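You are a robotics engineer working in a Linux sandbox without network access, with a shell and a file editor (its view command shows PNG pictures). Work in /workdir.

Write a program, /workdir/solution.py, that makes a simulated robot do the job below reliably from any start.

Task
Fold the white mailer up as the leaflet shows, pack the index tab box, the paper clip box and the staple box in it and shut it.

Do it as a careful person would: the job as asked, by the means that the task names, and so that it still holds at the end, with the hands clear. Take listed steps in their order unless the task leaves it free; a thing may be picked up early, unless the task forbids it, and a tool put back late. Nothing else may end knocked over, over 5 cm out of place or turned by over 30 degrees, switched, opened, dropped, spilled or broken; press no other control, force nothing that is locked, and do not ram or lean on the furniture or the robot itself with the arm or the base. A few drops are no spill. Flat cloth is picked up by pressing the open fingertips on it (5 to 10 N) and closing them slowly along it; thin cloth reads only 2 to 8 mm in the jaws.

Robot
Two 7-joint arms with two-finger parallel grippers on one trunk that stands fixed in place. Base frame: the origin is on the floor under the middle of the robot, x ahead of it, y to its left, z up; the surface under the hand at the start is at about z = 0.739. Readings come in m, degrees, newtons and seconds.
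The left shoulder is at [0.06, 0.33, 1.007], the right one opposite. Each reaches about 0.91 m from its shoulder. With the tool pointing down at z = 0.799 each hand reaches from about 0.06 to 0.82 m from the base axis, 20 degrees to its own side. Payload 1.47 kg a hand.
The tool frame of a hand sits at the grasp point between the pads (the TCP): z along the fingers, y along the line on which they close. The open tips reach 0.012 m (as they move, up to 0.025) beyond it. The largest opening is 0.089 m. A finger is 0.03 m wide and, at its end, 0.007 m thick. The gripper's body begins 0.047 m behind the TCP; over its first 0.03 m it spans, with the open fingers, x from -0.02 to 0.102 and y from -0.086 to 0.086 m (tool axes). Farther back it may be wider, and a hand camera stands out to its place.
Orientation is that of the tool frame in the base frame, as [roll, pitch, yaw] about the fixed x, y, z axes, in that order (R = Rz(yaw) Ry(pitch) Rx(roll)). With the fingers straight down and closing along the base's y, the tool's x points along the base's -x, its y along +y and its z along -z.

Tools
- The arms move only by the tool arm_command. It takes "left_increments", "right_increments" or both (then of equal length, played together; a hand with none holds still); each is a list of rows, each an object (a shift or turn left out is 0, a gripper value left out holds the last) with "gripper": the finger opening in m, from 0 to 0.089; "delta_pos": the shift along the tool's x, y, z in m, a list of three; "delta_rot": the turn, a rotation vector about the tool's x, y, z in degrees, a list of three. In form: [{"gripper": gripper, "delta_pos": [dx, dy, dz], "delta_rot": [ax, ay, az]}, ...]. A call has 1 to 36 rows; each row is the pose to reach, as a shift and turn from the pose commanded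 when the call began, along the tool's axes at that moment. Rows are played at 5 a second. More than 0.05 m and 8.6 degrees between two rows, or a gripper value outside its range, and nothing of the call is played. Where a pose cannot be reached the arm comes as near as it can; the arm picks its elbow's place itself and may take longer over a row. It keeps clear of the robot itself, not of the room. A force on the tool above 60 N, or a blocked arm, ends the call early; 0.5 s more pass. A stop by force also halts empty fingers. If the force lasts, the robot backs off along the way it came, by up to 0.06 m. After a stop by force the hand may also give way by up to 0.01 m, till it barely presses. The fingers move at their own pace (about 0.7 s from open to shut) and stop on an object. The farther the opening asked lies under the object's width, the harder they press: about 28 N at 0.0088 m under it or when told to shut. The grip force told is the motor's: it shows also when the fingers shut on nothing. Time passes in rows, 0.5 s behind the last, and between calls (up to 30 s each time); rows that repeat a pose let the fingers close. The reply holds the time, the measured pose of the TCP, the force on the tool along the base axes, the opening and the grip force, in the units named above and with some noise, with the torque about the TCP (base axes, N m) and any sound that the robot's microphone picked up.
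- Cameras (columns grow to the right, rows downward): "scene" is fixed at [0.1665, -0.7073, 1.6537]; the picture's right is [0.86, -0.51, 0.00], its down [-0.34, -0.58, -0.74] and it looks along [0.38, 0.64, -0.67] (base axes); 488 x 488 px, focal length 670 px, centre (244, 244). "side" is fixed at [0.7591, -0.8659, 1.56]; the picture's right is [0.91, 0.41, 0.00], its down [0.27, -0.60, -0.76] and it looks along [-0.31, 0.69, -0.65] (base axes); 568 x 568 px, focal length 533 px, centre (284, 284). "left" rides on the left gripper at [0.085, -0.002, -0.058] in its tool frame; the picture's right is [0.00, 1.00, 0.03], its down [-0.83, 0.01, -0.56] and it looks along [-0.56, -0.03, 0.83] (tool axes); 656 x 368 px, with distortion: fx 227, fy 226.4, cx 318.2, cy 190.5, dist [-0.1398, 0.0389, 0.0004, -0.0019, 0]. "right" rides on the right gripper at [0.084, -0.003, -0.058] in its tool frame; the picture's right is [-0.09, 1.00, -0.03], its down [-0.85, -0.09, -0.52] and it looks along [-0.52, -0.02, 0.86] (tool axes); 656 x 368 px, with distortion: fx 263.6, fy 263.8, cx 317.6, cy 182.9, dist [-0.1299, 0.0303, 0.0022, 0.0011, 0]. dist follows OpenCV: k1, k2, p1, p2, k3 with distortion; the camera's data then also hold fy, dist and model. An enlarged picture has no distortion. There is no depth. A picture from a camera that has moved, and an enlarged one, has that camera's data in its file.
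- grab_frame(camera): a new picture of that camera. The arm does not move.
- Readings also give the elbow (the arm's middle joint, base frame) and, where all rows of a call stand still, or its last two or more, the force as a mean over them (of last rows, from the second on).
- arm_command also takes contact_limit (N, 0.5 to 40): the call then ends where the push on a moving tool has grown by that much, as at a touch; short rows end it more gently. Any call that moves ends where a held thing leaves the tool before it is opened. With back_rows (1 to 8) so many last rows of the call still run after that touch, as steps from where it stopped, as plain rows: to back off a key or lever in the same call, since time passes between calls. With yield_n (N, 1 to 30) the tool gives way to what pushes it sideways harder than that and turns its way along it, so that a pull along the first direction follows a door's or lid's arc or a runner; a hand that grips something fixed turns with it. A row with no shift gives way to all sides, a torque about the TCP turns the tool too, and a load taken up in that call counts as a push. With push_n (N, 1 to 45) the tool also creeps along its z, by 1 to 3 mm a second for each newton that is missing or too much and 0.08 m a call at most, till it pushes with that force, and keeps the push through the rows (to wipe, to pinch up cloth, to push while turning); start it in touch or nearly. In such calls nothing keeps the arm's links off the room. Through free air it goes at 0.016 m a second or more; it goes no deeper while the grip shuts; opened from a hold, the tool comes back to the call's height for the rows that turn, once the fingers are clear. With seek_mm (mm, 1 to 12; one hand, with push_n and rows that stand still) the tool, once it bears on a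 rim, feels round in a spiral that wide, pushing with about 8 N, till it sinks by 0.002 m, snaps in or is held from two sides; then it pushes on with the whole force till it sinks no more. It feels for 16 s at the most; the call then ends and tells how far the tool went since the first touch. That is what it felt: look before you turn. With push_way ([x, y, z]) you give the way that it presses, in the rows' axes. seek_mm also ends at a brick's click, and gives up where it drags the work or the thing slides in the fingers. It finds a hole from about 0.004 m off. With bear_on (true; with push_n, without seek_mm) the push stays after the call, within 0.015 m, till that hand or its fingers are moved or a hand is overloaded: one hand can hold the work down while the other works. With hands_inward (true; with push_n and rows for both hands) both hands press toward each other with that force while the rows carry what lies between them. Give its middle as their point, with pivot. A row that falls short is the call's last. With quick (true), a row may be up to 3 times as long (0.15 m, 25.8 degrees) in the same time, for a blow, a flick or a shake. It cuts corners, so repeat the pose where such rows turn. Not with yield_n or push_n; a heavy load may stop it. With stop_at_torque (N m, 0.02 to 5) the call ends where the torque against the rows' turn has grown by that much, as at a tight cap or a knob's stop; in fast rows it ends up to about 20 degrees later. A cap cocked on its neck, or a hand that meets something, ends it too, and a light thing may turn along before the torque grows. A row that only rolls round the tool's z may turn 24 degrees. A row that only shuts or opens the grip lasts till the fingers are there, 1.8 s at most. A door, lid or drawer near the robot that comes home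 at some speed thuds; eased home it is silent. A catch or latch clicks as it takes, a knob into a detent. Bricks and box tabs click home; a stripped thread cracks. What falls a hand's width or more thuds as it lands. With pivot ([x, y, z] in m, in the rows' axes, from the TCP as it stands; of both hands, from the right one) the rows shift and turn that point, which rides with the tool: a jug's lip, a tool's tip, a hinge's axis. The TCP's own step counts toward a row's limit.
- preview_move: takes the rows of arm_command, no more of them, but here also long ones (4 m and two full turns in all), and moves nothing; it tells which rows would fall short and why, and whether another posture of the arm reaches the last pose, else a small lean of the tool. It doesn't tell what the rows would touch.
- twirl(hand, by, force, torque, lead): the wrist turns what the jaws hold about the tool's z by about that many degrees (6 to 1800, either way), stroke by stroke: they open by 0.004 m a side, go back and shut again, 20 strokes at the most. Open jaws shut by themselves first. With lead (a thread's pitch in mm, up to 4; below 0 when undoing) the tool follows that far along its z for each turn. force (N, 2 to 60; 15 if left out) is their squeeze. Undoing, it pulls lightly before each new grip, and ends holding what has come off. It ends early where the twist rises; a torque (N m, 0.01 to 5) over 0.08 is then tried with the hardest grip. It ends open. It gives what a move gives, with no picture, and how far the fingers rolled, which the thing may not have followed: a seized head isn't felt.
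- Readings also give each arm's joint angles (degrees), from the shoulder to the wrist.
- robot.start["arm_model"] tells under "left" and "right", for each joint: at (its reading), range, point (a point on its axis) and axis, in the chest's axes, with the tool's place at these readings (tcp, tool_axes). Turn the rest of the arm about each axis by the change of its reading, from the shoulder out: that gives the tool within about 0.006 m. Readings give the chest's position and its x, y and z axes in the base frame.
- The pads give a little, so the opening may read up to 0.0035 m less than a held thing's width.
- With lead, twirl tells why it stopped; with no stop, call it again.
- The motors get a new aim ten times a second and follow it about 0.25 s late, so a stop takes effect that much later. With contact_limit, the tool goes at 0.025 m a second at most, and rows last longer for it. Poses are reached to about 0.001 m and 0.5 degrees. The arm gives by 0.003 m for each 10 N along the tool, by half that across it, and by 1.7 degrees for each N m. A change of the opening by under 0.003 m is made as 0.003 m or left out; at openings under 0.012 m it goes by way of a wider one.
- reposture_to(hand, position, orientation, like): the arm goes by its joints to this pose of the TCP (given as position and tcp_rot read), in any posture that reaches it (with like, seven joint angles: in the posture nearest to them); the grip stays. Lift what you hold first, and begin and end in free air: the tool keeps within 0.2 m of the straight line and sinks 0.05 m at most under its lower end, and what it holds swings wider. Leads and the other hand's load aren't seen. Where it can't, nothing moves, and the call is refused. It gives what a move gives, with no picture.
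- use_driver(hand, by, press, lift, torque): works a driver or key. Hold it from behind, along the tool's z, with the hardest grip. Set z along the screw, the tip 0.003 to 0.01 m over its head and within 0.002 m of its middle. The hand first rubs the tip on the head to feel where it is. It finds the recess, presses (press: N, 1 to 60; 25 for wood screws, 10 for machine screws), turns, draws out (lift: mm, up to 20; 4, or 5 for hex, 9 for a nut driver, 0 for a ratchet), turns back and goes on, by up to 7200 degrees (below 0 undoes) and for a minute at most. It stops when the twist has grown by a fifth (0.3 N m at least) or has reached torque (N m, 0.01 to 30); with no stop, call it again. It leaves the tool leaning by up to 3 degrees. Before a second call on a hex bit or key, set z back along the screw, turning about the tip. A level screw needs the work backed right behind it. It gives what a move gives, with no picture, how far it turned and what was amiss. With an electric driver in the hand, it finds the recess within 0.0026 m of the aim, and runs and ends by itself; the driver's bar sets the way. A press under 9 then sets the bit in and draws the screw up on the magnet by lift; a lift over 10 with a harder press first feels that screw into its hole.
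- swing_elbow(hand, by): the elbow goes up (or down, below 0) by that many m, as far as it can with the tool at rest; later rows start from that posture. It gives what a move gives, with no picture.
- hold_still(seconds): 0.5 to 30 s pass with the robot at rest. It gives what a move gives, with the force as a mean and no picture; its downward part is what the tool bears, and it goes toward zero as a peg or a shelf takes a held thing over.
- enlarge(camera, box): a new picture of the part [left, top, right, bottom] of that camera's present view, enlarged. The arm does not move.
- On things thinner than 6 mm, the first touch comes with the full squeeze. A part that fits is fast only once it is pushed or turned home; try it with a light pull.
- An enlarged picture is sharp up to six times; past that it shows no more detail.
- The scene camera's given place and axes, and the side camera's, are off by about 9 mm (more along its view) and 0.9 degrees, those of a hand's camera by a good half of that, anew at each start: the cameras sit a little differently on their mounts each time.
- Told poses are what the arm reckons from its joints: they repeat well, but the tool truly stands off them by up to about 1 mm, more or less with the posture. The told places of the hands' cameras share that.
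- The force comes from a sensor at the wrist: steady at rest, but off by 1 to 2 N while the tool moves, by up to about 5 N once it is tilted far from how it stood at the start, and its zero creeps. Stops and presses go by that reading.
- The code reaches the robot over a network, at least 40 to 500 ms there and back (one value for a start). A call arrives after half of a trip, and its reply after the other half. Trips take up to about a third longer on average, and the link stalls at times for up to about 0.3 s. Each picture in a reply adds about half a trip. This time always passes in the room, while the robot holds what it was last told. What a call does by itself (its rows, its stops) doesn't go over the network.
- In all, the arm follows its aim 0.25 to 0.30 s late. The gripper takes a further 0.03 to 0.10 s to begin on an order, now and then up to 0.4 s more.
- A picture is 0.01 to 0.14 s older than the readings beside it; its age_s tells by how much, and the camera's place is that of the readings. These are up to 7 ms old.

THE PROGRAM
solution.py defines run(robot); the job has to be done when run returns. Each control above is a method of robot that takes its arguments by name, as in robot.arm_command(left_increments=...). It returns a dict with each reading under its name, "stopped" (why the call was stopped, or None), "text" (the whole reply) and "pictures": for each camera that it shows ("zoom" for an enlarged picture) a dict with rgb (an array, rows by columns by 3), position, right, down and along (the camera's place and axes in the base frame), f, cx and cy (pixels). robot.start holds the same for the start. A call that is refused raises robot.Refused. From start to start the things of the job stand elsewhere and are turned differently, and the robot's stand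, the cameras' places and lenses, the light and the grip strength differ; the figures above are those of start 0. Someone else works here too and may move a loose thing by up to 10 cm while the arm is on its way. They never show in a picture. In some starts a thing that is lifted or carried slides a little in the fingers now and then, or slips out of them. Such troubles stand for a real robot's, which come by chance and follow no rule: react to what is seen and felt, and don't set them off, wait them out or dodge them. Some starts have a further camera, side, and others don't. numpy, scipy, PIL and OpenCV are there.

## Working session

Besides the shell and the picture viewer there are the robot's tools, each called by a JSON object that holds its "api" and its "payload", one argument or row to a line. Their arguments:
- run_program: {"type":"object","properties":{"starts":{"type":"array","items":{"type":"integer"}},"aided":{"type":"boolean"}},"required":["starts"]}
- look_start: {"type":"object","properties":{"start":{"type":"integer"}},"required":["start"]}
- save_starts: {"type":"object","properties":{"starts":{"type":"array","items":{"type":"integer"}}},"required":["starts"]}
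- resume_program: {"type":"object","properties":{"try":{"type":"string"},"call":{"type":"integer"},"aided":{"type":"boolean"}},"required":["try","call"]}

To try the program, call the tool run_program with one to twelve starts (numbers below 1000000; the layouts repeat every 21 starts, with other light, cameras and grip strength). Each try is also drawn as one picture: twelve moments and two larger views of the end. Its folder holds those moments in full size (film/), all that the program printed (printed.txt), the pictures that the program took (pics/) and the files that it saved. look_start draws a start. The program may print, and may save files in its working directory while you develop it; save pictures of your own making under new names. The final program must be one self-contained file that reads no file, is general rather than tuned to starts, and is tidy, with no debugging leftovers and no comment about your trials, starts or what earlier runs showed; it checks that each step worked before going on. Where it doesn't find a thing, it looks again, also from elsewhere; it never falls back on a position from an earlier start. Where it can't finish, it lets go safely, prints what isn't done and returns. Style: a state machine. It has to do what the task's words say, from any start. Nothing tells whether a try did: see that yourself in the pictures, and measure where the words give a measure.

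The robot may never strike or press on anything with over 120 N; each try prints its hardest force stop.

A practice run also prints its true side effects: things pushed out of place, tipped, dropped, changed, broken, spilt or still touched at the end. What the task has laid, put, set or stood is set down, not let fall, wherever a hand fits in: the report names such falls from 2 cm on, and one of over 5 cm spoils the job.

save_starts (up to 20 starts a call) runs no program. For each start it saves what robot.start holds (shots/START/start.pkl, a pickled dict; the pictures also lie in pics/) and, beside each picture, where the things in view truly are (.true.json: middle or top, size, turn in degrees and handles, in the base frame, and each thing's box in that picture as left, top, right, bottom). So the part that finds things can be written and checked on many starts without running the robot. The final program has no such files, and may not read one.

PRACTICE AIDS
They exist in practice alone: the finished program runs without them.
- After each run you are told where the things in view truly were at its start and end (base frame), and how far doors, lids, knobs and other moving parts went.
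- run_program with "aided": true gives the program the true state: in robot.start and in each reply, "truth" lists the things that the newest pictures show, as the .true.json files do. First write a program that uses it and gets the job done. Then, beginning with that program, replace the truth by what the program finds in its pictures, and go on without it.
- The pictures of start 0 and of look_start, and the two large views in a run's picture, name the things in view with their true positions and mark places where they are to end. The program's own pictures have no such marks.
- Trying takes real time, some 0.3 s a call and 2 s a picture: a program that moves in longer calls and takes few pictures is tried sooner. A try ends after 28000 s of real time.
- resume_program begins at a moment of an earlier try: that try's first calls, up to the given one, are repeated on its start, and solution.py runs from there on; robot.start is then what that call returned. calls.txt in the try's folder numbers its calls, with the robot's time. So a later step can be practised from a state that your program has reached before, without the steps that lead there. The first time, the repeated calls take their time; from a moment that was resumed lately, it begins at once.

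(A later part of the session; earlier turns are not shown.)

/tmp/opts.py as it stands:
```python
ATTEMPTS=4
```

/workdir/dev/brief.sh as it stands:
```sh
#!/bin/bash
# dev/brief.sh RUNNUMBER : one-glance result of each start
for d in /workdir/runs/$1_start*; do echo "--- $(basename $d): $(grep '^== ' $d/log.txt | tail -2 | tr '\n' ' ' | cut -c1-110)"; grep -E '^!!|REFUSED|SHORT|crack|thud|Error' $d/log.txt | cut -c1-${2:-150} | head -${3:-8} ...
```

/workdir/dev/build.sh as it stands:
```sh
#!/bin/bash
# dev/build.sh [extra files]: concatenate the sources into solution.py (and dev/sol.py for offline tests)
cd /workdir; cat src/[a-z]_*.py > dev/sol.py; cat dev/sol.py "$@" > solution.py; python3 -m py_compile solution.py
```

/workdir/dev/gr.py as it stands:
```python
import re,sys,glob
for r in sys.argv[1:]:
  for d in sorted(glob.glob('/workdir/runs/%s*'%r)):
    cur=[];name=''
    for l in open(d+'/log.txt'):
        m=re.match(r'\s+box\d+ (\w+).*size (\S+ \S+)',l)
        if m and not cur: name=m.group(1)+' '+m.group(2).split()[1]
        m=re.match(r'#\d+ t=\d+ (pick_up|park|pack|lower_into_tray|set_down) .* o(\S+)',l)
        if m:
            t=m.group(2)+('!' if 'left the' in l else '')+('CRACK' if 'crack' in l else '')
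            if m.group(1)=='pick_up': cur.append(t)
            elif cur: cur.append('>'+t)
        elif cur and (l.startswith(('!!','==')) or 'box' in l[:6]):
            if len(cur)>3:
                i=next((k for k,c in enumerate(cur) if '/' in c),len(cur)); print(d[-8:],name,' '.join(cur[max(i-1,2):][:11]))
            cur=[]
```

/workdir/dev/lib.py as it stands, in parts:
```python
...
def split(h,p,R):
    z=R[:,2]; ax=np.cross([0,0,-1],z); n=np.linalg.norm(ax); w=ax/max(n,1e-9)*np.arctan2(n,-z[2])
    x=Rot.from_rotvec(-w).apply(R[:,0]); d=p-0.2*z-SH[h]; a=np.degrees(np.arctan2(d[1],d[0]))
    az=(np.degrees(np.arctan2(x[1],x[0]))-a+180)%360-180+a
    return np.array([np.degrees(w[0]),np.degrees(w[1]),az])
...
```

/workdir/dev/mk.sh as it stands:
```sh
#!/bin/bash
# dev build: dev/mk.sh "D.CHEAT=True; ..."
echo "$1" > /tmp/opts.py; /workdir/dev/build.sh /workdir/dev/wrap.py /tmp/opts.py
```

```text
truly, at the start (base frame, m): white mailer middle [0.62, -0.024, 0.74], turned 144.0 degrees; index tab box middle [0.562, 0.354, 0.746], turned -103.0 degrees; white mailer inside top [0.618, -0.028, 0.742], turned 144.0 degrees; paper clip box middle [0.707, -0.211, 0.747], turned -171.0 degrees; staple box middle [0.611, -0.335, 0.747], turned -94.0 degrees; white mailer tuck flap middle [0.473, -0.23, 0.74], turned to -0.0 degrees (shut 90.0, open 0.0); white mailer lid middle [0.52, -0.164, 0.74], turned to -0.0 degrees (shut 90.0, open 0.0); white mailer right lid wing middle [0.434, -0.102, 0.74], turned to 0.0 degrees (shut 90.0, open 0.0); white mailer left lid wing middle [0.607, -0.225, 0.74], turned to 0.0 degrees (shut 90.0, open 0.0); white mailer back wall middle [0.57, -0.095, 0.74], turned to -0.0 degrees (shut 90.0, open 0.0); white mailer right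 back ear middle [0.478, -0.027, 0.74], turned to 0.0 degrees (shut 90.0, open 0.0); white mailer left back ear middle [0.663, -0.16, 0.74], turned to 0.0 degrees (shut 90.0, open 0.0); white mailer right inner wall middle [0.46, 0.09, 0.74], turned to 0.0 degrees (shut 90.0, open 0.0); white mailer right wall top middle [0.489, 0.07, 0.74], turned to 0.0 degrees (shut 90.0, open 0.0); white mailer right outer wall middle [0.518, 0.049, 0.74], turned to -0.0 degrees (shut 90.0, open 0.0); white mailer right front ear middle [0.577, 0.111, 0.74], turned to -0.0 degrees (shut 90.0, open 0.0)
truly, at the end (base frame, m): white mailer middle [0.442, -0.005, 0.74], turned 89.0 degrees; index tab box middle [0.438, -0.005, 0.749], turned 179.0 degrees; white mailer inside top [0.438, -0.005, 0.742], turned 89.0 degrees; paper clip box middle [0.438, -0.004, 0.765], turned 179.0 degrees; staple box middle [0.436, -0.005, 0.782], turned 179.0 degrees; white mailer left wall top middle [0.441, -0.095, 0.805], turned to 94.3 degrees (shut 90.0, open 0.0); white mailer right wall top middle [0.443, 0.086, 0.805], turned to 93.0 degrees (shut 90.0, open 0.0); white mailer left front ear middle [0.472, -0.095, 0.772], turned to 89.5 degrees (shut 90.0, open 0.0); white mailer right front ear middle [0.474, 0.085, 0.772], turned to 89.5 degrees (shut 90.0, open 0.0); white mailer left outer wall middle [0.441, -0.098, 0.773], turned to 89.6 degrees (shut 90.0, open 0.0); white mailer right outer wall middle [0.443, 0.089, 0.773], turned to 89.6 degrees (shut 90.0, open 0.0); white mailer left inner wall middle [0.441, -0.091, 0.773], turned to 85.6 degrees (shut 90.0, open 0.0); white mailer left lid wing middle [0.44, -0.087, 0.779], turned to 88.5 degrees (shut 90.0, open 0.0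); white mailer right inner wall middle [0.443, 0.082, 0.773], turned to 86.3 degrees (shut 90.0, open 0.0); white mailer right lid wing middle [0.442, 0.078, 0.779], turned to 89.1 degrees (shut 90.0, open 0.0); white mailer left back ear middle [0.412, -0.094, 0.771], turned to 89.5 degrees (shut 90.0, open 0.0)
truly, parts that move: white mailer tuck flap turns from 90 (shut) to 0 (open) degrees: -0 at the start, -1.7 to 113.9 on the way, 88.2 at the end; white mailer lid turns from 90 (shut) to 0 (open) degrees: -0 at the start, -8.6 to 91.4 on the way, 91.4 at the end; white mailer right lid wing turns from 90 (shut) to 0 (open) degrees: 0 at the start, 0 to 96.9 on the way, 89.1 at the end; white mailer left lid wing turns from 90 (shut) to 0 (open) degrees: 0 at the start, -0.3 to 97.8 on the way, 88.5 at the end; white mailer back wall turns from 90 (shut) to 0 (open) degrees: -0 at the start, -0 to 144.9 on the way, 91.2 at the end; white mailer right back ear turns from 90 (shut) to 0 (open) degrees: 0 at the start, -19.7 to 172 on the way, 89.5 at the end; white mailer left back ear turns from 90 (shut) to 0 (open) degrees: 0 at the start, -19.7 to 170.6 on the way, 89.5 at the end; white mailer right inner wall turns from 90 (shut) to 0 (open) degrees: 0 at the start, 0 to 108.2 on the way, 86.3 at the end
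The mailer is folded, packed and shut.

start 308: the program ran to its end; ended at 836 s after 556 calls; force stops 0; side effects: none; picture: runs/111_start308/film.png
truly, at the start (base frame, m): white mailer middle [0.558, 0.147, 0.746], turned 135.0 degrees; index tab box middle [0.694, -0.142, 0.752], turned -158.0 degrees; white mailer inside top [0.555, 0.144, 0.748], turned 135.0 degrees; paper clip box middle [0.811, -0.004, 0.754], turned 24.0 degrees; staple box middle [0.713, 0.35, 0.753], turned -49.0 degrees; white mailer left lid wing middle [0.512, -0.049, 0.746], turned to 0.0 degrees (shut 90.0, open 0.0); white mailer right wall top middle [0.443, 0.261, 0.746], turned to 0.0 degrees (shut 90.0, open 0.0); white mailer right inner wall middle [0.418, 0.286, 0.746], turned to 0.0 degrees (shut 90.0, open 0.0); white mailer tuck flap middle [0.38, -0.033, 0.746], turned to -0.0 degrees (shut 90.0, open 0.0); white mailer right outer wall middle [0.468, 0.236, 0.746], turned to -0.0 degrees (shut 90.0, open 0.0); white mailer right back ear middle [0.417, 0.167, 0.746], turned to 0.0 degrees (shut 90.0, open 0.0); white mailer right front ear middle [0.537, 0.287, 0.746], turned to -0.0 degrees (shut 90.0, open 0.0); white mailer lid middle [0.437, 0.025, 0.746], turned to -0.0 degrees (shut 90.0, open 0.0); white mailer left back ear middle [0.579, 0.006, 0.746], turned to 0.0 degrees (shut 90.0, open 0.0); white mailer right lid wing middle [0.362, 0.1, 0.746], turned to 0.0 degrees (shut 90.0, open 0.0); white mailer back wall middle [0.497, 0.085, 0.746], turned to -0.0 degrees (shut 90.0, open 0.0)
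truly, at the end (base frame, m): white mailer middle [0.44, -0.001, 0.746], turned 89.0 degrees; index tab box middle [0.434, -0.001, 0.755], turned 179.0 degrees; white mailer inside top [0.436, -0.001, 0.748], turned 89.0 degrees; paper clip box middle [0.434, -0.002, 0.772], turned -3.0 degrees; staple box middle [0.437, -0.003, 0.789], turned 178.0 degrees; white mailer left wall top middle [0.439, -0.092, 0.811], turned to 94.7 degrees (shut 90.0, open 0.0); white mailer right wall top middle [0.441, 0.089, 0.811], turned to 92.9 degrees (shut 90.0, open 0.0); white mailer left front ear middle [0.47, -0.092, 0.778], turned to 89.5 degrees (shut 90.0, open 0.0); white mailer right front ear middle [0.472, 0.088, 0.778], turned to 89.5 degrees (shut 90.0, open 0.0); white mailer left outer wall middle [0.439, -0.095, 0.779], turned to 89.6 degrees (shut 90.0, open 0.0); white mailer right outer wall middle [0.441, 0.092, 0.779], turned to 89.6 degrees (shut 90.0, open 0.0); white mailer left inner wall middle [0.439, -0.088, 0.779], turned to 85.1 degrees (shut 90.0, open 0.0); white mailer left lid wing middle [0.438, -0.084, 0.785], turned to 88.6 degrees (shut 90.0, open 0.0); white mailer right inner wall middle [0.441, 0.085, 0.779], turned to 86.4 degrees (shut 90.0, open 0.0); white mailer right lid wing middle [0.44, 0.081, 0.785], turned to 89.1 degrees (shut 90.0, open 0.0); white mailer left back ear middle [0.41, -0.091, 0.777], turned to 89.5 degrees (shut 90.0, open 0.0)
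truly, parts that move: white mailer left lid wing turns from 90 (shut) to 0 (open) degrees: 0 at the start, 0 to 97.2 on the way, 88.6 at the end; white mailer right wall top turns from 90 (shut) to 0 (open) degrees: 0 at the start, 0 to 98.7 on the way, 92.9 at the end; white mailer right inner wall turns from 90 (shut) to 0 (open) degrees: 0 at the start, 0 to 108 on the way, 86.4 at the end; white mailer tuck flap turns from 90 (shut) to 0 (open) degrees: -0 at the start, -1.6 to 109.1 on the way, 88.2 at the end; white mailer right outer wall turns from 90 (shut) to 0 (open) degrees: -0 at the start, -0.1 to 90.4 on the way, 89.6 at the end; white mailer right back ear turns from 90 (shut) to 0 (open) degrees: 0 at the start, -20.5 to 172 on the way, 89.5 at the end; white mailer right front ear turns from 90 (shut) to 0 (open) degrees: -0 at the start, -20.1 to 172 on the way, 89.5 at the end; white mailer lid turns from 90 (shut) to 0 (open) degrees: -0 at the start, -7.9 to 91.4 on the way, 91.4 at the end
The mailer is folded, packed and shut.
```

```bash
cd /workdir && cp solution.py bak/solution_111.py
ls runs/111_start302/pics | grep png | tail -16 | tr '\n' ' '; head -3 runs/111_start307/calls.txt | cut -c1-300; grep -n -i -E "crack|heard" runs/111_start307/calls.txt | head; python3 - <<'EOF'
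import glob,cv2,numpy as np
f=sorted(glob.glob('/workdir/runs/111_start302/pics/*.png'),key=lambda s:int(s.split('/')[-1].split('_')[0]))
f=[x for x in f if 'left' in x][-8:]
im=[cv2.imread(x) for x in f]
print([x.split('/')[-1] for x in f])
sel=[im[0],im[1],im[2],im[-1]]
cv2.imwrite('/tmp/v.png',np.vstack([np.hstack(sel[:2]),np.hstack(sel[2:])]))
EOF
```

```text
509_left.png 510_right.png 519_left.png 520_right.png 527_left.png 528_right.png 540_left.png 541_right.png 543_left.png 544_right.png 548_left.png 549_right.png 553_left.png 554_right.png 562_left.png 563_right.png 1 4.0 s reposture_to
2 5.0 s arm_command
3 9.0 s reposture_to
['509_left.png', '519_left.png', '527_left.png', '540_left.png', '543_left.png', '548_left.png', '553_left.png', '562_left.png']
```

View /tmp/v.png

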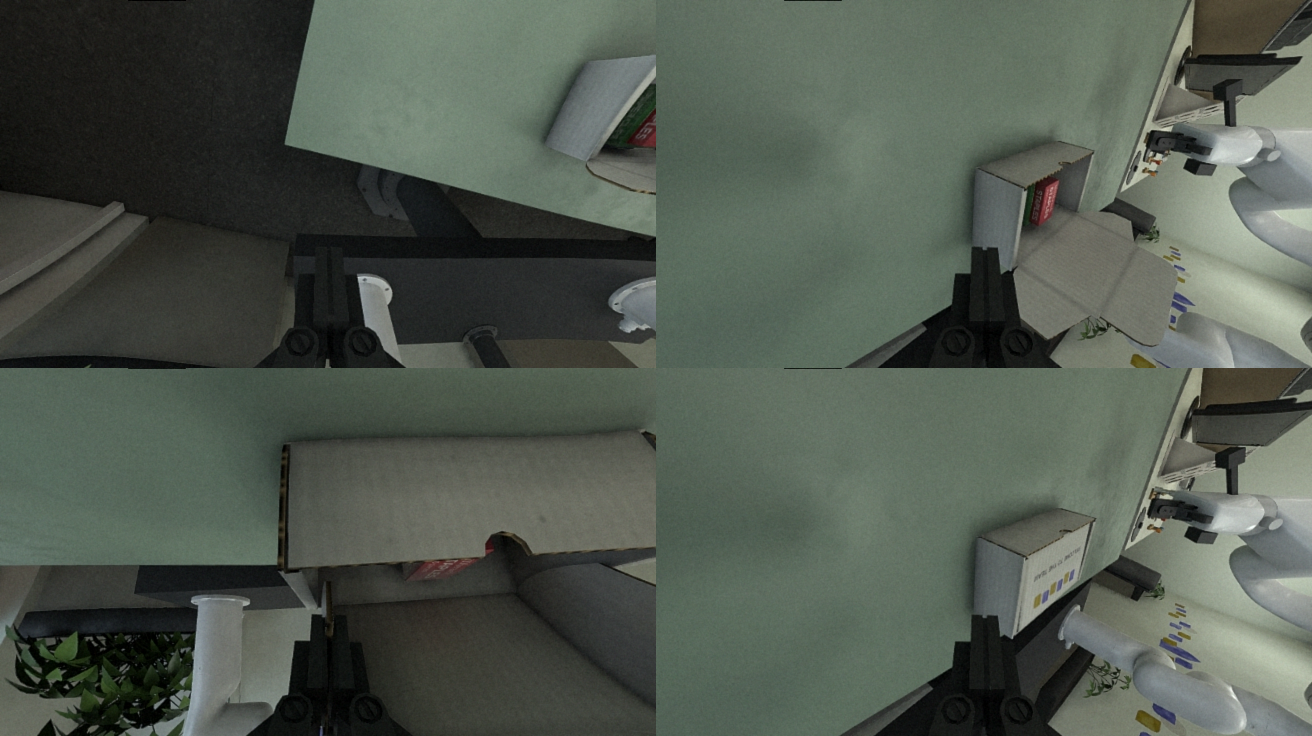

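```bash
cd /workdir && dev/mk.sh "D.UNTIL='fold the wings'"
```

```text
(no output)
```

{"api": "run_program", "payload": {
  "starts": [307,304],
  "aided": true
}}

```text
start 307: the program ran to its end; ended at 688 s after 502 calls; force stops 0; side effects: none; picture: runs/112_start307/film.png
truly, at the start (base frame, m): white mailer middle [0.62, -0.024, 0.74], turned 144.0 degrees; index tab box middle [0.562, 0.354, 0.746], turned -103.0 degrees; white mailer inside top [0.618, -0.028, 0.742], turned 144.0 degrees; paper clip box middle [0.707, -0.211, 0.747], turned -171.0 degrees; staple box middle [0.611, -0.335, 0.747], turned -94.0 degrees; white mailer tuck flap middle [0.473, -0.23, 0.74], turned to -0.0 degrees (shut 90.0, open 0.0); white mailer lid middle [0.52, -0.164, 0.74], turned to -0.0 degrees (shut 90.0, open 0.0); white mailer right lid wing middle [0.434, -0.102, 0.74], turned to 0.0 degrees (shut 90.0, open 0.0); white mailer left lid wing middle [0.607, -0.225, 0.74], turned to 0.0 degrees (shut 90.0, open 0.0); white mailer back wall middle [0.57, -0.095, 0.74], turned to -0.0 degrees (shut 90.0, open 0.0); white mailer right back ear middle [0.478, -0.027, 0.74], turned to 0.0 degrees (shut 90.0, open 0.0); white mailer left back ear middle [0.663, -0.16, 0.74], turned to 0.0 degrees (shut 90.0, open 0.0); white mailer right inner wall middle [0.46, 0.09, 0.74], turned to 0.0 degrees (shut 90.0, open 0.0); white mailer right wall top middle [0.489, 0.07, 0.74], turned to 0.0 degrees (shut 90.0, open 0.0); white mailer right outer wall middle [0.518, 0.049, 0.74], turned to -0.0 degrees (shut 90.0, open 0.0); white mailer right front ear middle [0.577, 0.111, 0.74], turned to -0.0 degrees (shut 90.0, open 0.0)
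truly, at the end (base frame, m): white mailer middle [0.451, -0.001, 0.74], turned 90.0 degrees; index tab box middle [0.448, -0.001, 0.749], turned -180.0 degrees; white mailer inside top [0.447, -0.001, 0.742], turned 90.0 degrees; paper clip box middle [0.445, 0.0, 0.765], turned -180.0 degrees; staple box middle [0.446, -0.001, 0.782], turned 180.0 degrees; white mailer front wall middle [0.505, -0.001, 0.773], turned to 89.4 degrees (shut 90.0, open 0.0); white mailer tuck flap middle [0.392, -0.001, 0.939], turned to -1.4 degrees (shut 90.0, open 0.0); white mailer lid middle [0.395, -0.001, 0.858], turned to -1.0 degrees (shut 90.0, open 0.0); white mailer left wall top middle [0.451, -0.091, 0.805], turned to 93.7 degrees (shut 90.0, open 0.0); white mailer right wall top middle [0.451, 0.089, 0.805], turned to 93.0 degrees (shut 90.0, open 0.0); white mailer left front ear middle [0.482, -0.091, 0.772], turned to 89.5 degrees (shut 90.0, open 0.0); white mailer right front ear middle [0.481, 0.089, 0.772], turned to 89.5 degrees (shut 90.0, open 0.0); white mailer left inner wall middle [0.451, -0.087, 0.773], turned to 85.6 degrees (shut 90.0, open 0.0); white mailer right inner wall middle [0.451, 0.086, 0.773], turned to 86.3 degrees (shut 90.0, open 0.0); white mailer left lid wing middle [0.395, -0.107, 0.858], turned to 0.9 degrees (shut 90.0, open 0.0); white mailer right lid wing middle [0.395, 0.105, 0.858], turned to 1.3 degrees (shut 90.0, open 0.0)
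truly, parts that move: white mailer tuck flap turns from 90 (shut) to 0 (open) degrees: -0 at the start, -1.9 to -0 on the way, -1.4 at the end; white mailer lid turns from 90 (shut) to 0 (open) degrees: -0 at the start, -7.9 to 15.9 on the way, -1 at the end; white mailer right lid wing turns from 90 (shut) to 0 (open) degrees: 0 at the start, 0 to 1.5 on the way, 1.3 at the end; white mailer left lid wing turns from 90 (shut) to 0 (open) degrees: 0 at the start, 0 to 4.6 on the way, 0.9 at the end; white mailer back wall turns from 90 (shut) to 0 (open) degrees: -0 at the start, -0 to 144.7 on the way, 89.3 at the end; white mailer right back ear turns from 90 (shut) to 0 (open) degrees: 0 at the start, -19.3 to 172 on the way, 89.5 at the end; white mailer left back ear turns from 90 (shut) to 0 (open) degrees: 0 at the start, -19.3 to 170.2 on the way, 89.5 at the end; white mailer right inner wall turns from 90 (shut) to 0 (open) degrees: 0 at the start, 0 to 108.4 on the way, 86.3 at the end

start 304: the program ran to its end; ended at 800 s after 528 calls; force stops 0; side effects: none; picture: runs/112_start304/film.png
truly, at the start (base frame, m): white mailer middle [0.519, 0.037, 0.746], turned 1.0 degrees; index tab box middle [0.798, -0.237, 0.753], turned -95.0 degrees; white mailer inside top [0.519, 0.041, 0.748], turned 1.0 degrees; paper clip box middle [0.622, 0.343, 0.754], turned 101.0 degrees; staple box middle [0.659, -0.111, 0.753], turned 19.0 degrees; white mailer front wall middle [0.521, -0.05, 0.746], turned to 0.0 degrees (shut 90.0, open 0.0); white mailer left lid wing middle [0.408, 0.205, 0.746], turned to 0.0 degrees (shut 90.0, open 0.0); white mailer right front ear middle [0.635, -0.046, 0.746], turned to -0.0 degrees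 (shut 90.0, open 0.0); white mailer left back ear middle [0.403, 0.119, 0.746], turned to 0.0 degrees (shut 90.0, open 0.0); white mailer lid middle [0.514, 0.208, 0.746], turned to -0.0 degrees (shut 90.0, open 0.0); white mailer back wall middle [0.516, 0.123, 0.746], turned to -0.0 degrees (shut 90.0, open 0.0); white mailer tuck flap middle [0.512, 0.289, 0.746], turned to -0.0 degrees (shut 90.0, open 0.0); white mailer left outer wall middle [0.393, 0.033, 0.746], turned to -0.0 degrees (shut 90.0, open 0.0); white mailer left front ear middle [0.407, -0.051, 0.746], turned to -0.0 degrees (shut 90.0, open 0.0); white mailer left wall top middle [0.357, 0.032, 0.746], turned to 0.0 degrees (shut 90.0, open 0.0); white mailer left inner wall middle [0.322, 0.032, 0.746], turned to 0.0 degrees (shut 90.0, open 0.0)
truly, at the end (base frame, m): white mailer middle [0.45, -0.001, 0.746], turned 90.0 degrees; index tab box middle [0.445, -0.001, 0.756], turned 180.0 degrees; white mailer inside top [0.446, -0.001, 0.748], turned 90.0 degrees; paper clip box middle [0.445, -0.001, 0.773], turned -180.0 degrees; staple box middle [0.444, -0.001, 0.789], turned 0.0 degrees; white mailer front wall middle [0.505, -0.001, 0.779], turned to 89.4 degrees (shut 90.0, open 0.0); white mailer tuck flap middle [0.39, -0.001, 0.945], turned to -1.4 degrees (shut 90.0, open 0.0); white mailer lid middle [0.394, -0.001, 0.864], turned to -1.5 degrees (shut 90.0, open 0.0); white mailer left wall top middle [0.451, -0.091, 0.811], turned to 93.8 degrees (shut 90.0, open 0.0); white mailer right wall top middle [0.45, 0.089, 0.811], turned to 93.1 degrees (shut 90.0, open 0.0); white mailer left front ear middle [0.481, -0.091, 0.778], turned to 89.5 degrees (shut 90.0, open 0.0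); white mailer right front ear middle [0.481, 0.089, 0.778], turned to 89.5 degrees (shut 90.0, open 0.0); white mailer left inner wall middle [0.451, -0.087, 0.779], turned to 85.6 degrees (shut 90.0, open 0.0); white mailer right inner wall middle [0.45, 0.086, 0.779], turned to 86.3 degrees (shut 90.0, open 0.0); white mailer left lid wing middle [0.394, -0.107, 0.864], turned to 0.7 degrees (shut 90.0, open 0.0); white mailer right lid wing middle [0.394, 0.105, 0.864], turned to 1.4 degrees (shut 90.0, open 0.0)
truly, parts that move: white mailer front wall turns from 90 (shut) to 0 (open) degrees: 0 at the start, 0 to 143.2 on the way, 89.4 at the end; white mailer left lid wing turns from 90 (shut) to 0 (open) degrees: 0 at the start, 0 to 3.8 on the way, 0.7 at the end; white mailer right front ear turns from 90 (shut) to 0 (open) degrees: -0 at the start, -13.9 to 172 on the way, 89.5 at the end; white mailer left back ear turns from 90 (shut) to 0 (open) degrees: 0 at the start, -15.1 to 170.3 on the way, 89.5 at the end; white mailer lid turns from 90 (shut) to 0 (open) degrees: -0 at the start, -9 to 27.4 on the way, -1.5 at the end; white mailer back wall turns from 90 (shut) to 0 (open) degrees: -0 at the start, -0 to 143.4 on the way, 89.3 at the end; white mailer tuck flap turns from 90 (shut) to 0 (open) degrees: -0 at the start, -1.7 to -0 on the way, -1.4 at the end; white mailer left outer wall turns from 90 (shut) to 0 (open) degrees: -0 at the start, -0.1 to 90.5 on the way, 89.6 at the end
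```

```bash
cd /workdir && dev/brief.sh 112; python3 dev/gr.py 112 | cut -c1-150; grep -B10 -A3 crack runs/112_start307/log.txt | cut -c1-170
```

```text
--- 112_start304: == fold the wings call 528 t=800 == time 800 real 876 cpu 52 
--- 112_start307: == fold the wings call 502 t=688 == time 688 real 778 cpu 45 
start304 index 0.1 48.0 47.6/1 47.6/2 47.6/2 47.6/2 >47.6/3 >47.6/3 >47.6/2 >57.6 >57.6
start304 paper -0.2 49.7 49.7/2 49.7/3 49.7/2 49.7/18 49.7/18 >49.7/18 >49.7/18 >49.7/18 >58.8 >58.8
start304 stapl 0.4 36.8 36.4/1 36.4 36.4/2 36.4/2 36.4/3 36.4/5 36.4/5 >36.4/6 >36.4/5 >36.4/5
start304 index -0.7 47.2 46.8/1 46.8/2 46.8/1 46.8/2 46.8/2 >46.8/2 >46.8/2 >46.8/2 >46.8/2 >46.8/2
start304 paper -0.5 49.7 49.7/2 49.7/2 49.7/24 49.7/24 >49.7/23 >49.7/23 >49.7/23 >49.7/24 >49.7/24 >49.7/23
start304 stapl -0.3 37.2 36.4/1 36.4 36.4 36.4/2 36.4/1 36.4/2 36.4/2 >36.4/2 >36.4/2 >36.4/2
start307 paper -0.7 48.1 48.1/3 48.1/1 48.1/2 48.1/27 48.1/27 >48.1/27 >48.1/27 >48.1/27 >58.0 >58.0
start307 stapl 0.1 39.3 38.7/1 38.7/2 38.5/2 38.5/2 38.5/4 38.5/3 >38.5/4 >38.5/4 >38.5/4 >48.1
start307 index -0.7 52.5 52.0/1 52.5 52.0/2 51.5/2 51.5/2 >51.5/2 >51.5/2 >51.5/2 >51.5/2 >51.5/2
start307 paper -1.4 48.1 48.1/2 48.1/3 48.1/17 48.1/27 >48.1/27 >48.1/27 >48.1/27 >48.1/27 >48.1/28 >48.1/27
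start307 stapl -0.1 39.3 38.7/2 38.7/1 38.7/2 38.5/2 38.5/5 38.5/5 >38.5/5 >38.5/4 >38.5/4 >38.5/6
```

```bash
cd /workdir && ls && cat src/g_pack.py
```

```text
__pycache__
bak
dev
pics
runs
shots
solution.py
src
start0


# ---------------------------------------------------------------- the small boxes

CARRY = 0.035                           # how far a box is lifted on its way over the desk
SPARE, GRIP = 0.022, -0.001             # the opening less a box's width, on the way to it and holding it
PACK_LEAN = 6                           # keeps the wrist off the open lid
CAMERA_BLOCK = ((0.02, -0.025, -0.13), (0.125, 0.025, -0.04))


class Grasp(namedtuple('Grasp', 'side camera lean tilt offset')):
    """A way to take a box: the camera's bearing from its length, the wrist's lean towards the
    camera and its tilt across, and the fingers' offset towards the camera."""

    def width(self, box):
        return box.size[0 if self.camera % 180 else 1]

    def pose(self, box, spare=0, lift=0):
        turn = rot(UP, self.camera)
        R = turn @ rot(X, self.tilt) @ hand_axes(0, self.lean, 0)
        z = (0.002 if self.tilt else 0.0045) + FINGER[0] * abs(R[2, 0]) + (self.width(box) / 2 + 0.012) * abs(R[2, 1])
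        pose = box.pose(turn @ X * self.offset + UP * (z + lift), R, self.width(box))
        return pose._replace(g=min(pose.g + spare, WIDEST))


PACKING_GRASPS = [Grasp(side, camera, PACK_LEAN, 0, 0.012) for side, camera in product(SIDES, (0, 180))]
ALL_GRASPS = [Grasp(side, camera, lean, tilt, offset * np.sign(lean)) for side, camera, lean, tilt, offset in product(
    SIDES, (0, 90, 180, 270), (20, 10, 0, -10, -20, -30, -40, -50, -56), (0, -8, 8), (-0.008, 0.012))]


def best_grasp(scene, hands, box, grasps):
    """The easiest of these grasps that is within reach and clear of the other things, or None."""
    others = [scene.mailer] + [other for other in scene.boxes.values() if other.name != box.name]
    points = np.concatenate([thing.edges()[0] for thing in others])
    points = points[points[:, 2] > scene.mailer['z'] + 0.005]
    costs = {}
    for grasp in grasps:
        arm, pose = hands[grasp.side], grasp.pose(box, SPARE)
        if not arm.reaches(pose) or grasp.width(box) > 0.076:
            continue
        local, blocks = (points - pose.p) @ pose.R, [*hand_blocks(pose.g), CAMERA_BLOCK]
        if not any(((local > low) & (local < high)).all(axis=1).any() for low, high in blocks):
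            stretch, roll = arm.strain(pose)
            room = scene.plan.read(scene.margin, pose.p + np.array([X * 0.11, Y * 0.08, Y * -0.08]) @ pose.R.T).min()
            costs[grasp] = (abs(grasp.lean) / 30 + abs(grasp.tilt) / 4 + grasp.camera % 180 / 120 + roll / 150
                            + 5 * abs(stretch - 0.3) + 15 * abs(grasp.offset) + 30 * max(0, 0.04 - room))
    return min(costs, key=costs.get, default=None)


def work_zone(scene):
    """For each cell of the plan, its distance from the room that the mailer and the hands need."""
    mailer = scene.mailer
    if mailer['back'] > 45:
        return scene.plan.distance_to([mailer.to_base([(x, y, 0) for x, y in product((-0.2, 0.2), (-0.1, 0.3))])])
    way = way_to_work_place(scene)
    level_hand = way[-1].to_base([(x, y, 0) for x, y in product((-0.33, 0), (-0.05, 0.05))])
    return scene.plan.distance_to([level_hand] + [blank.outline() for blank in way])


def parking_place(scene, hands, box, grasp):
    """The box on the nearest free patch of desk from where it can be packed later."""
    plan, arm = scene.plan, hands[grasp.side]
    apart = plan.distance_to(other.outline() for other in scene.boxes.values() if other.name != box.name)
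    radius = norm(box.size[:2]) / 2
    lack = (np.maximum(radius + 0.048 - work_zone(scene), 0) + np.maximum(radius + 0.055 - apart, 0)
            + np.maximum(radius + 0.03 - scene.margin, 0) * 2)[::2, ::2].ravel()
    places = plan.points[::2, ::2].reshape(-1, 3)
    for place in places[np.argsort(norm(places - box.origin) + 30 * lack)]:
        turn = bearing(place - arm.shoulder) - bearing(box.origin - arm.shoulder)
        parked = box.altered(dict(zip('xyz', place), yaw=box['yaw'] + turn))
        out = min(norm((place - hands[side].shoulder)[:2]) for side in SIDES)
        if 0.3 < out < 0.65 and arm.reaches(grasp.pose(parked)):
            return parked
    raise Failure('there is no room to put the %s aside' % box.name)


def rest(side):
    return Pose(np.array([0.38, side * 0.42, 1.0]), hand_axes(0), 0)


def round_tray(scene, point, pose):
    """A pose at the tray's front corner, if the way to or from a point beside the tray calls for it."""
    x, y, _ = scene.mailer.to_own(point)
    if scene.mailer['back'] < 45 or y < -0.15:
        return []
    return [pose._replace(p=np.r_[scene.mailer.to_base([np.sign(x) * 0.27, -0.16, 0])[:2], pose.p[2]])]


def reach_for(scene, hands, name, grasps):
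    """Bring open jaws round a box, and follow it if it is moved. Returns the grasp, or None."""
    def has_stayed():
        found = scene.boxes[name]
        found.state['yaw'] = box['yaw'] + wrap(2 * (found['yaw'] - box['yaw'])) / 2
        return norm(found.to_base(X / 20) - box.to_base(X / 20)) < 0.008

    grasp = None
    for _ in range(7):
        box = scene.boxes[name]
        last, grasp = grasp, grasp and best_grasp(scene, hands, box, [grasp]) or best_grasp(scene, hands, box, grasps)
        if not grasp:
            return None
        side = grasp.side
        if grasp != last:
            scene.rise()
            hands.fly({-side: [rest(-side)]})
            hands.unwind(side, hands[side].drawn_in(grasp.pose(box, SPARE, scene.headroom() - box['z'])))
        hands.fly({side: [grasp.pose(box, SPARE, 0.05)]})
        if not scene.locate_box(name, hands.look(side)):
            scene.rise()
            grasp = None
            if not any(scene.locate_box(name, views) for views in scene.look_round()):
                raise Failure('the %s is not to be seen' % name)
        elif has_stayed():
            box = scene.boxes[name]
            hands.fly({side: [grasp.pose(box, SPARE, 0.022)]})
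            blocked = hands.go(side, grasp.pose(box, SPARE), step=0.005, contact_limit=5)
            if scene.locate_box(name, hands.look(side)) and has_stayed() and not blocked:
                scene.boxes[name] = box.altered(dict(scale=max(box['scale'], scene.boxes[name]['scale'])))
                return grasp
            hands.fly({side: [grasp.pose(box, SPARE, 0.05)]})
    raise Failure('the jaws did not get round the %s' % name)


def pick_up(hands, box, grasp):
    """The jaws close in small steps till they just hold the box. The index tab box bears the least."""
    arm, felt, firmer = hands[grasp.side], [], 0 if box.name == 'index tab box' else 2
    for spare in np.arange(0.0033, -0.006, -0.0003):
        hands.go(grasp.side, *(grasp.pose(box, spare + more) for more in (0.004, 0, 0)))
        if felt or arm.squeeze > 0.5:
            felt.append(arm.squeeze > 1.4)
        if arm.squeeze > 4 or arm.squeeze > 1.4 and (len(felt) > 3 + firmer or sum(felt) > 1 + firmer):
            box.state['scale'] *= (arm.aim.g - GRIP) / grasp.width(box)
            return hands.go(grasp.side, grasp.pose(box, GRIP, CARRY), step=0.015, carrying=True)
    raise Failure('the fingers missed the %s' % box.name)


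def set_down(hands, box, grasp):
    """Lower the box till it bears on what is under it, and open the fingers."""
    arm = hands[grasp.side]
    hands.go(grasp.side, grasp.pose(box, GRIP, 0.007), step=0.015, carrying=True)
    hands.go(grasp.side, grasp.pose(box, GRIP, -0.005), step=0.0015, carrying=True, contact_limit=3)
    hands.go(grasp.side, arm.shifted(0, grasp.width(box) + 0.01))


def park(scene, hands, name):
    grasp = reach_for(scene, hands, name, ALL_GRASPS)
    if not grasp:
        raise Failure('the %s is out of reach' % name)
    box = scene.boxes[name]
    parked = parking_place(scene, hands, box, grasp)
    pick_up(hands, box, grasp)
    parked.state['scale'] = box['scale']
    hands.go(grasp.side, grasp.pose(parked, GRIP, CARRY), carrying=True)
    set_down(hands, parked, grasp)
    scene.boxes[name] = parked
    hands.fly({grasp.side: [grasp.pose(parked, 0.01, 0.06)]})
    if not scene.locate_box(name, hands.look(grasp.side)):
        raise Failure('the %s is not where it was put' % name)


def make_room(scene, hands):
    """Move the boxes that lie where the blank or the hands have to go, or too far off to be packed."""
    for _ in range(6):
        zone = work_zone(scene)
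        in_the_way = [box for box in scene.boxes.values() if scene.plan.read(zone, box.outline()).min() < 0.025
                      or not best_grasp(scene, hands, box, PACKING_GRASPS)]
        if not in_the_way:
            return scene.rise()
        park(scene, hands, max(in_the_way, key=lambda box: bool(best_grasp(scene, hands, box, ALL_GRASPS))).name)
    raise Failure('a box stays in the way')


def stack_height(scene):
    return BOARD + sum(box['height'] * box['scale'] for box in scene.packed)


def in_tray(scene, box):
    return (abs(scene.mailer.to_own(box.origin)[:2]) < (0.08, 0.05)).all()


def lies_packed(scene, hands, name, side):
    """Look into the tray: does the box lie there, and leave the wings and the tuck flap their room?"""
    mailer = scene.mailer
    above = partial(mailer.pose, R=hand_axes(-90, PACK_LEAN, -90), g=0.06)
    hands.fly({side: [above([0, -0.03, 0.116])]})
    scene.locate()
    hands.fly({side: [above([0, -0.11, 0.166])]})
    for z in stack_height(scene), BOARD:
        likely = scene.boxes[name].altered(dict(zip('xyz', mailer.to_base(UP * z)), yaw=mailer['yaw'] + 90))
        box = find_box(likely, scene.views, mailer)
        if sureness(box, scene.views, mailer) > scene.SURE and in_tray(scene, box):
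            scene.boxes[name] = box
            x, y, _ = mailer.to_own(box.edges()[0]).T
            return abs(x).max() < 0.075 and y.min() > -0.048
    return False


def lower_into_tray(scene, hands, name, grasp):
    """Stack the held box in the middle of the tray, with its length from front to back."""
    mailer, box, side, floor = scene.mailer, scene.boxes[name], grasp.side, stack_height(scene)
    back = min(0.05 - box.size[0] / 2, 0.006)          # the tuck flap needs a gap at the front

    def at(y, z):
        return box.altered(dict(zip('xyz', mailer.to_base([0, y, z])), yaw=mailer['yaw'] - 90 - grasp.camera))

    if not in_tray(scene, box):
        before_tray = grasp.pose(at(-0.13, CARRY), GRIP)
        hands.go(side, *round_tray(scene, box.origin, before_tray), before_tray, grasp.pose(at(-0.12, 0.078), GRIP),
                 carrying=True)
    for _ in range(3):
        hands.go(side, grasp.pose(at(-0.003, 0.078), GRIP), carrying=True)
        seen = at(-0.003, 0.078)
        held = seen.origin
        scene.locate()
        fit(seen, scene.views[SIDES.index(side):][:1], dict(x=0.004, y=0.004), (16, 8, 3), behind=mailer)
        grasp = grasp._replace(offset=grasp.offset + (seen.origin - held) @ mailer.axes[:, 1])
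        hands.go(side, grasp.pose(at(-0.001, 0.074), GRIP), step=0.01, carrying=True)
        touched = hands.go(side, grasp.pose(at(0, 0.055), GRIP), grasp.pose(at(back, floor + 0.007), GRIP),
                           step=0.005, carrying=True, contact_limit=8)
        if not touched or hands[side].tip()[2] < mailer['z'] + floor + 0.02:
            set_down(hands, at(back, floor), grasp)
            return hands.fly({side: [grasp.pose(at(y, z), 0.01) for y, z in ((back, floor + 0.02), (-0.005, 0.075))]})
    hands.go(side, *(grasp.pose(at(y, 0.078), GRIP) for y in (0, -0.16)), carrying=True)
    scene.boxes[name] = at(-0.16, 0)
    set_down(hands, scene.boxes[name], grasp)
    raise Failure('it catches on the tray')


def pack(scene, hands, name):
    if name in scene.carried:
        scene.turn_hands({1: scene.mailer.pose([0.2, -0.11, 0], hand_axes(-90))})
        hands.fly({1: [scene.mailer.pose([0, -0.11, 0.166], hand_axes(-90))]})
    if name not in scene.carried or not lies_packed(scene, hands, name, 1):
        grasp = reach_for(scene, hands, name, PACKING_GRASPS)
        if not grasp and not in_tray(scene, scene.boxes[name]):
            park(scene, hands, name)
            grasp = reach_for(scene, hands, name, PACKING_GRASPS)
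        if not grasp:
            raise Failure('it cannot be taken from above')
        pick_up(hands, scene.boxes[name], grasp)
        scene.carried.add(name)
        lower_into_tray(scene, hands, name, grasp)
        if not lies_packed(scene, hands, name, grasp.side):
            raise Failure('it is not seen in its place')
    scene.packed.append(scene.boxes[name])
```

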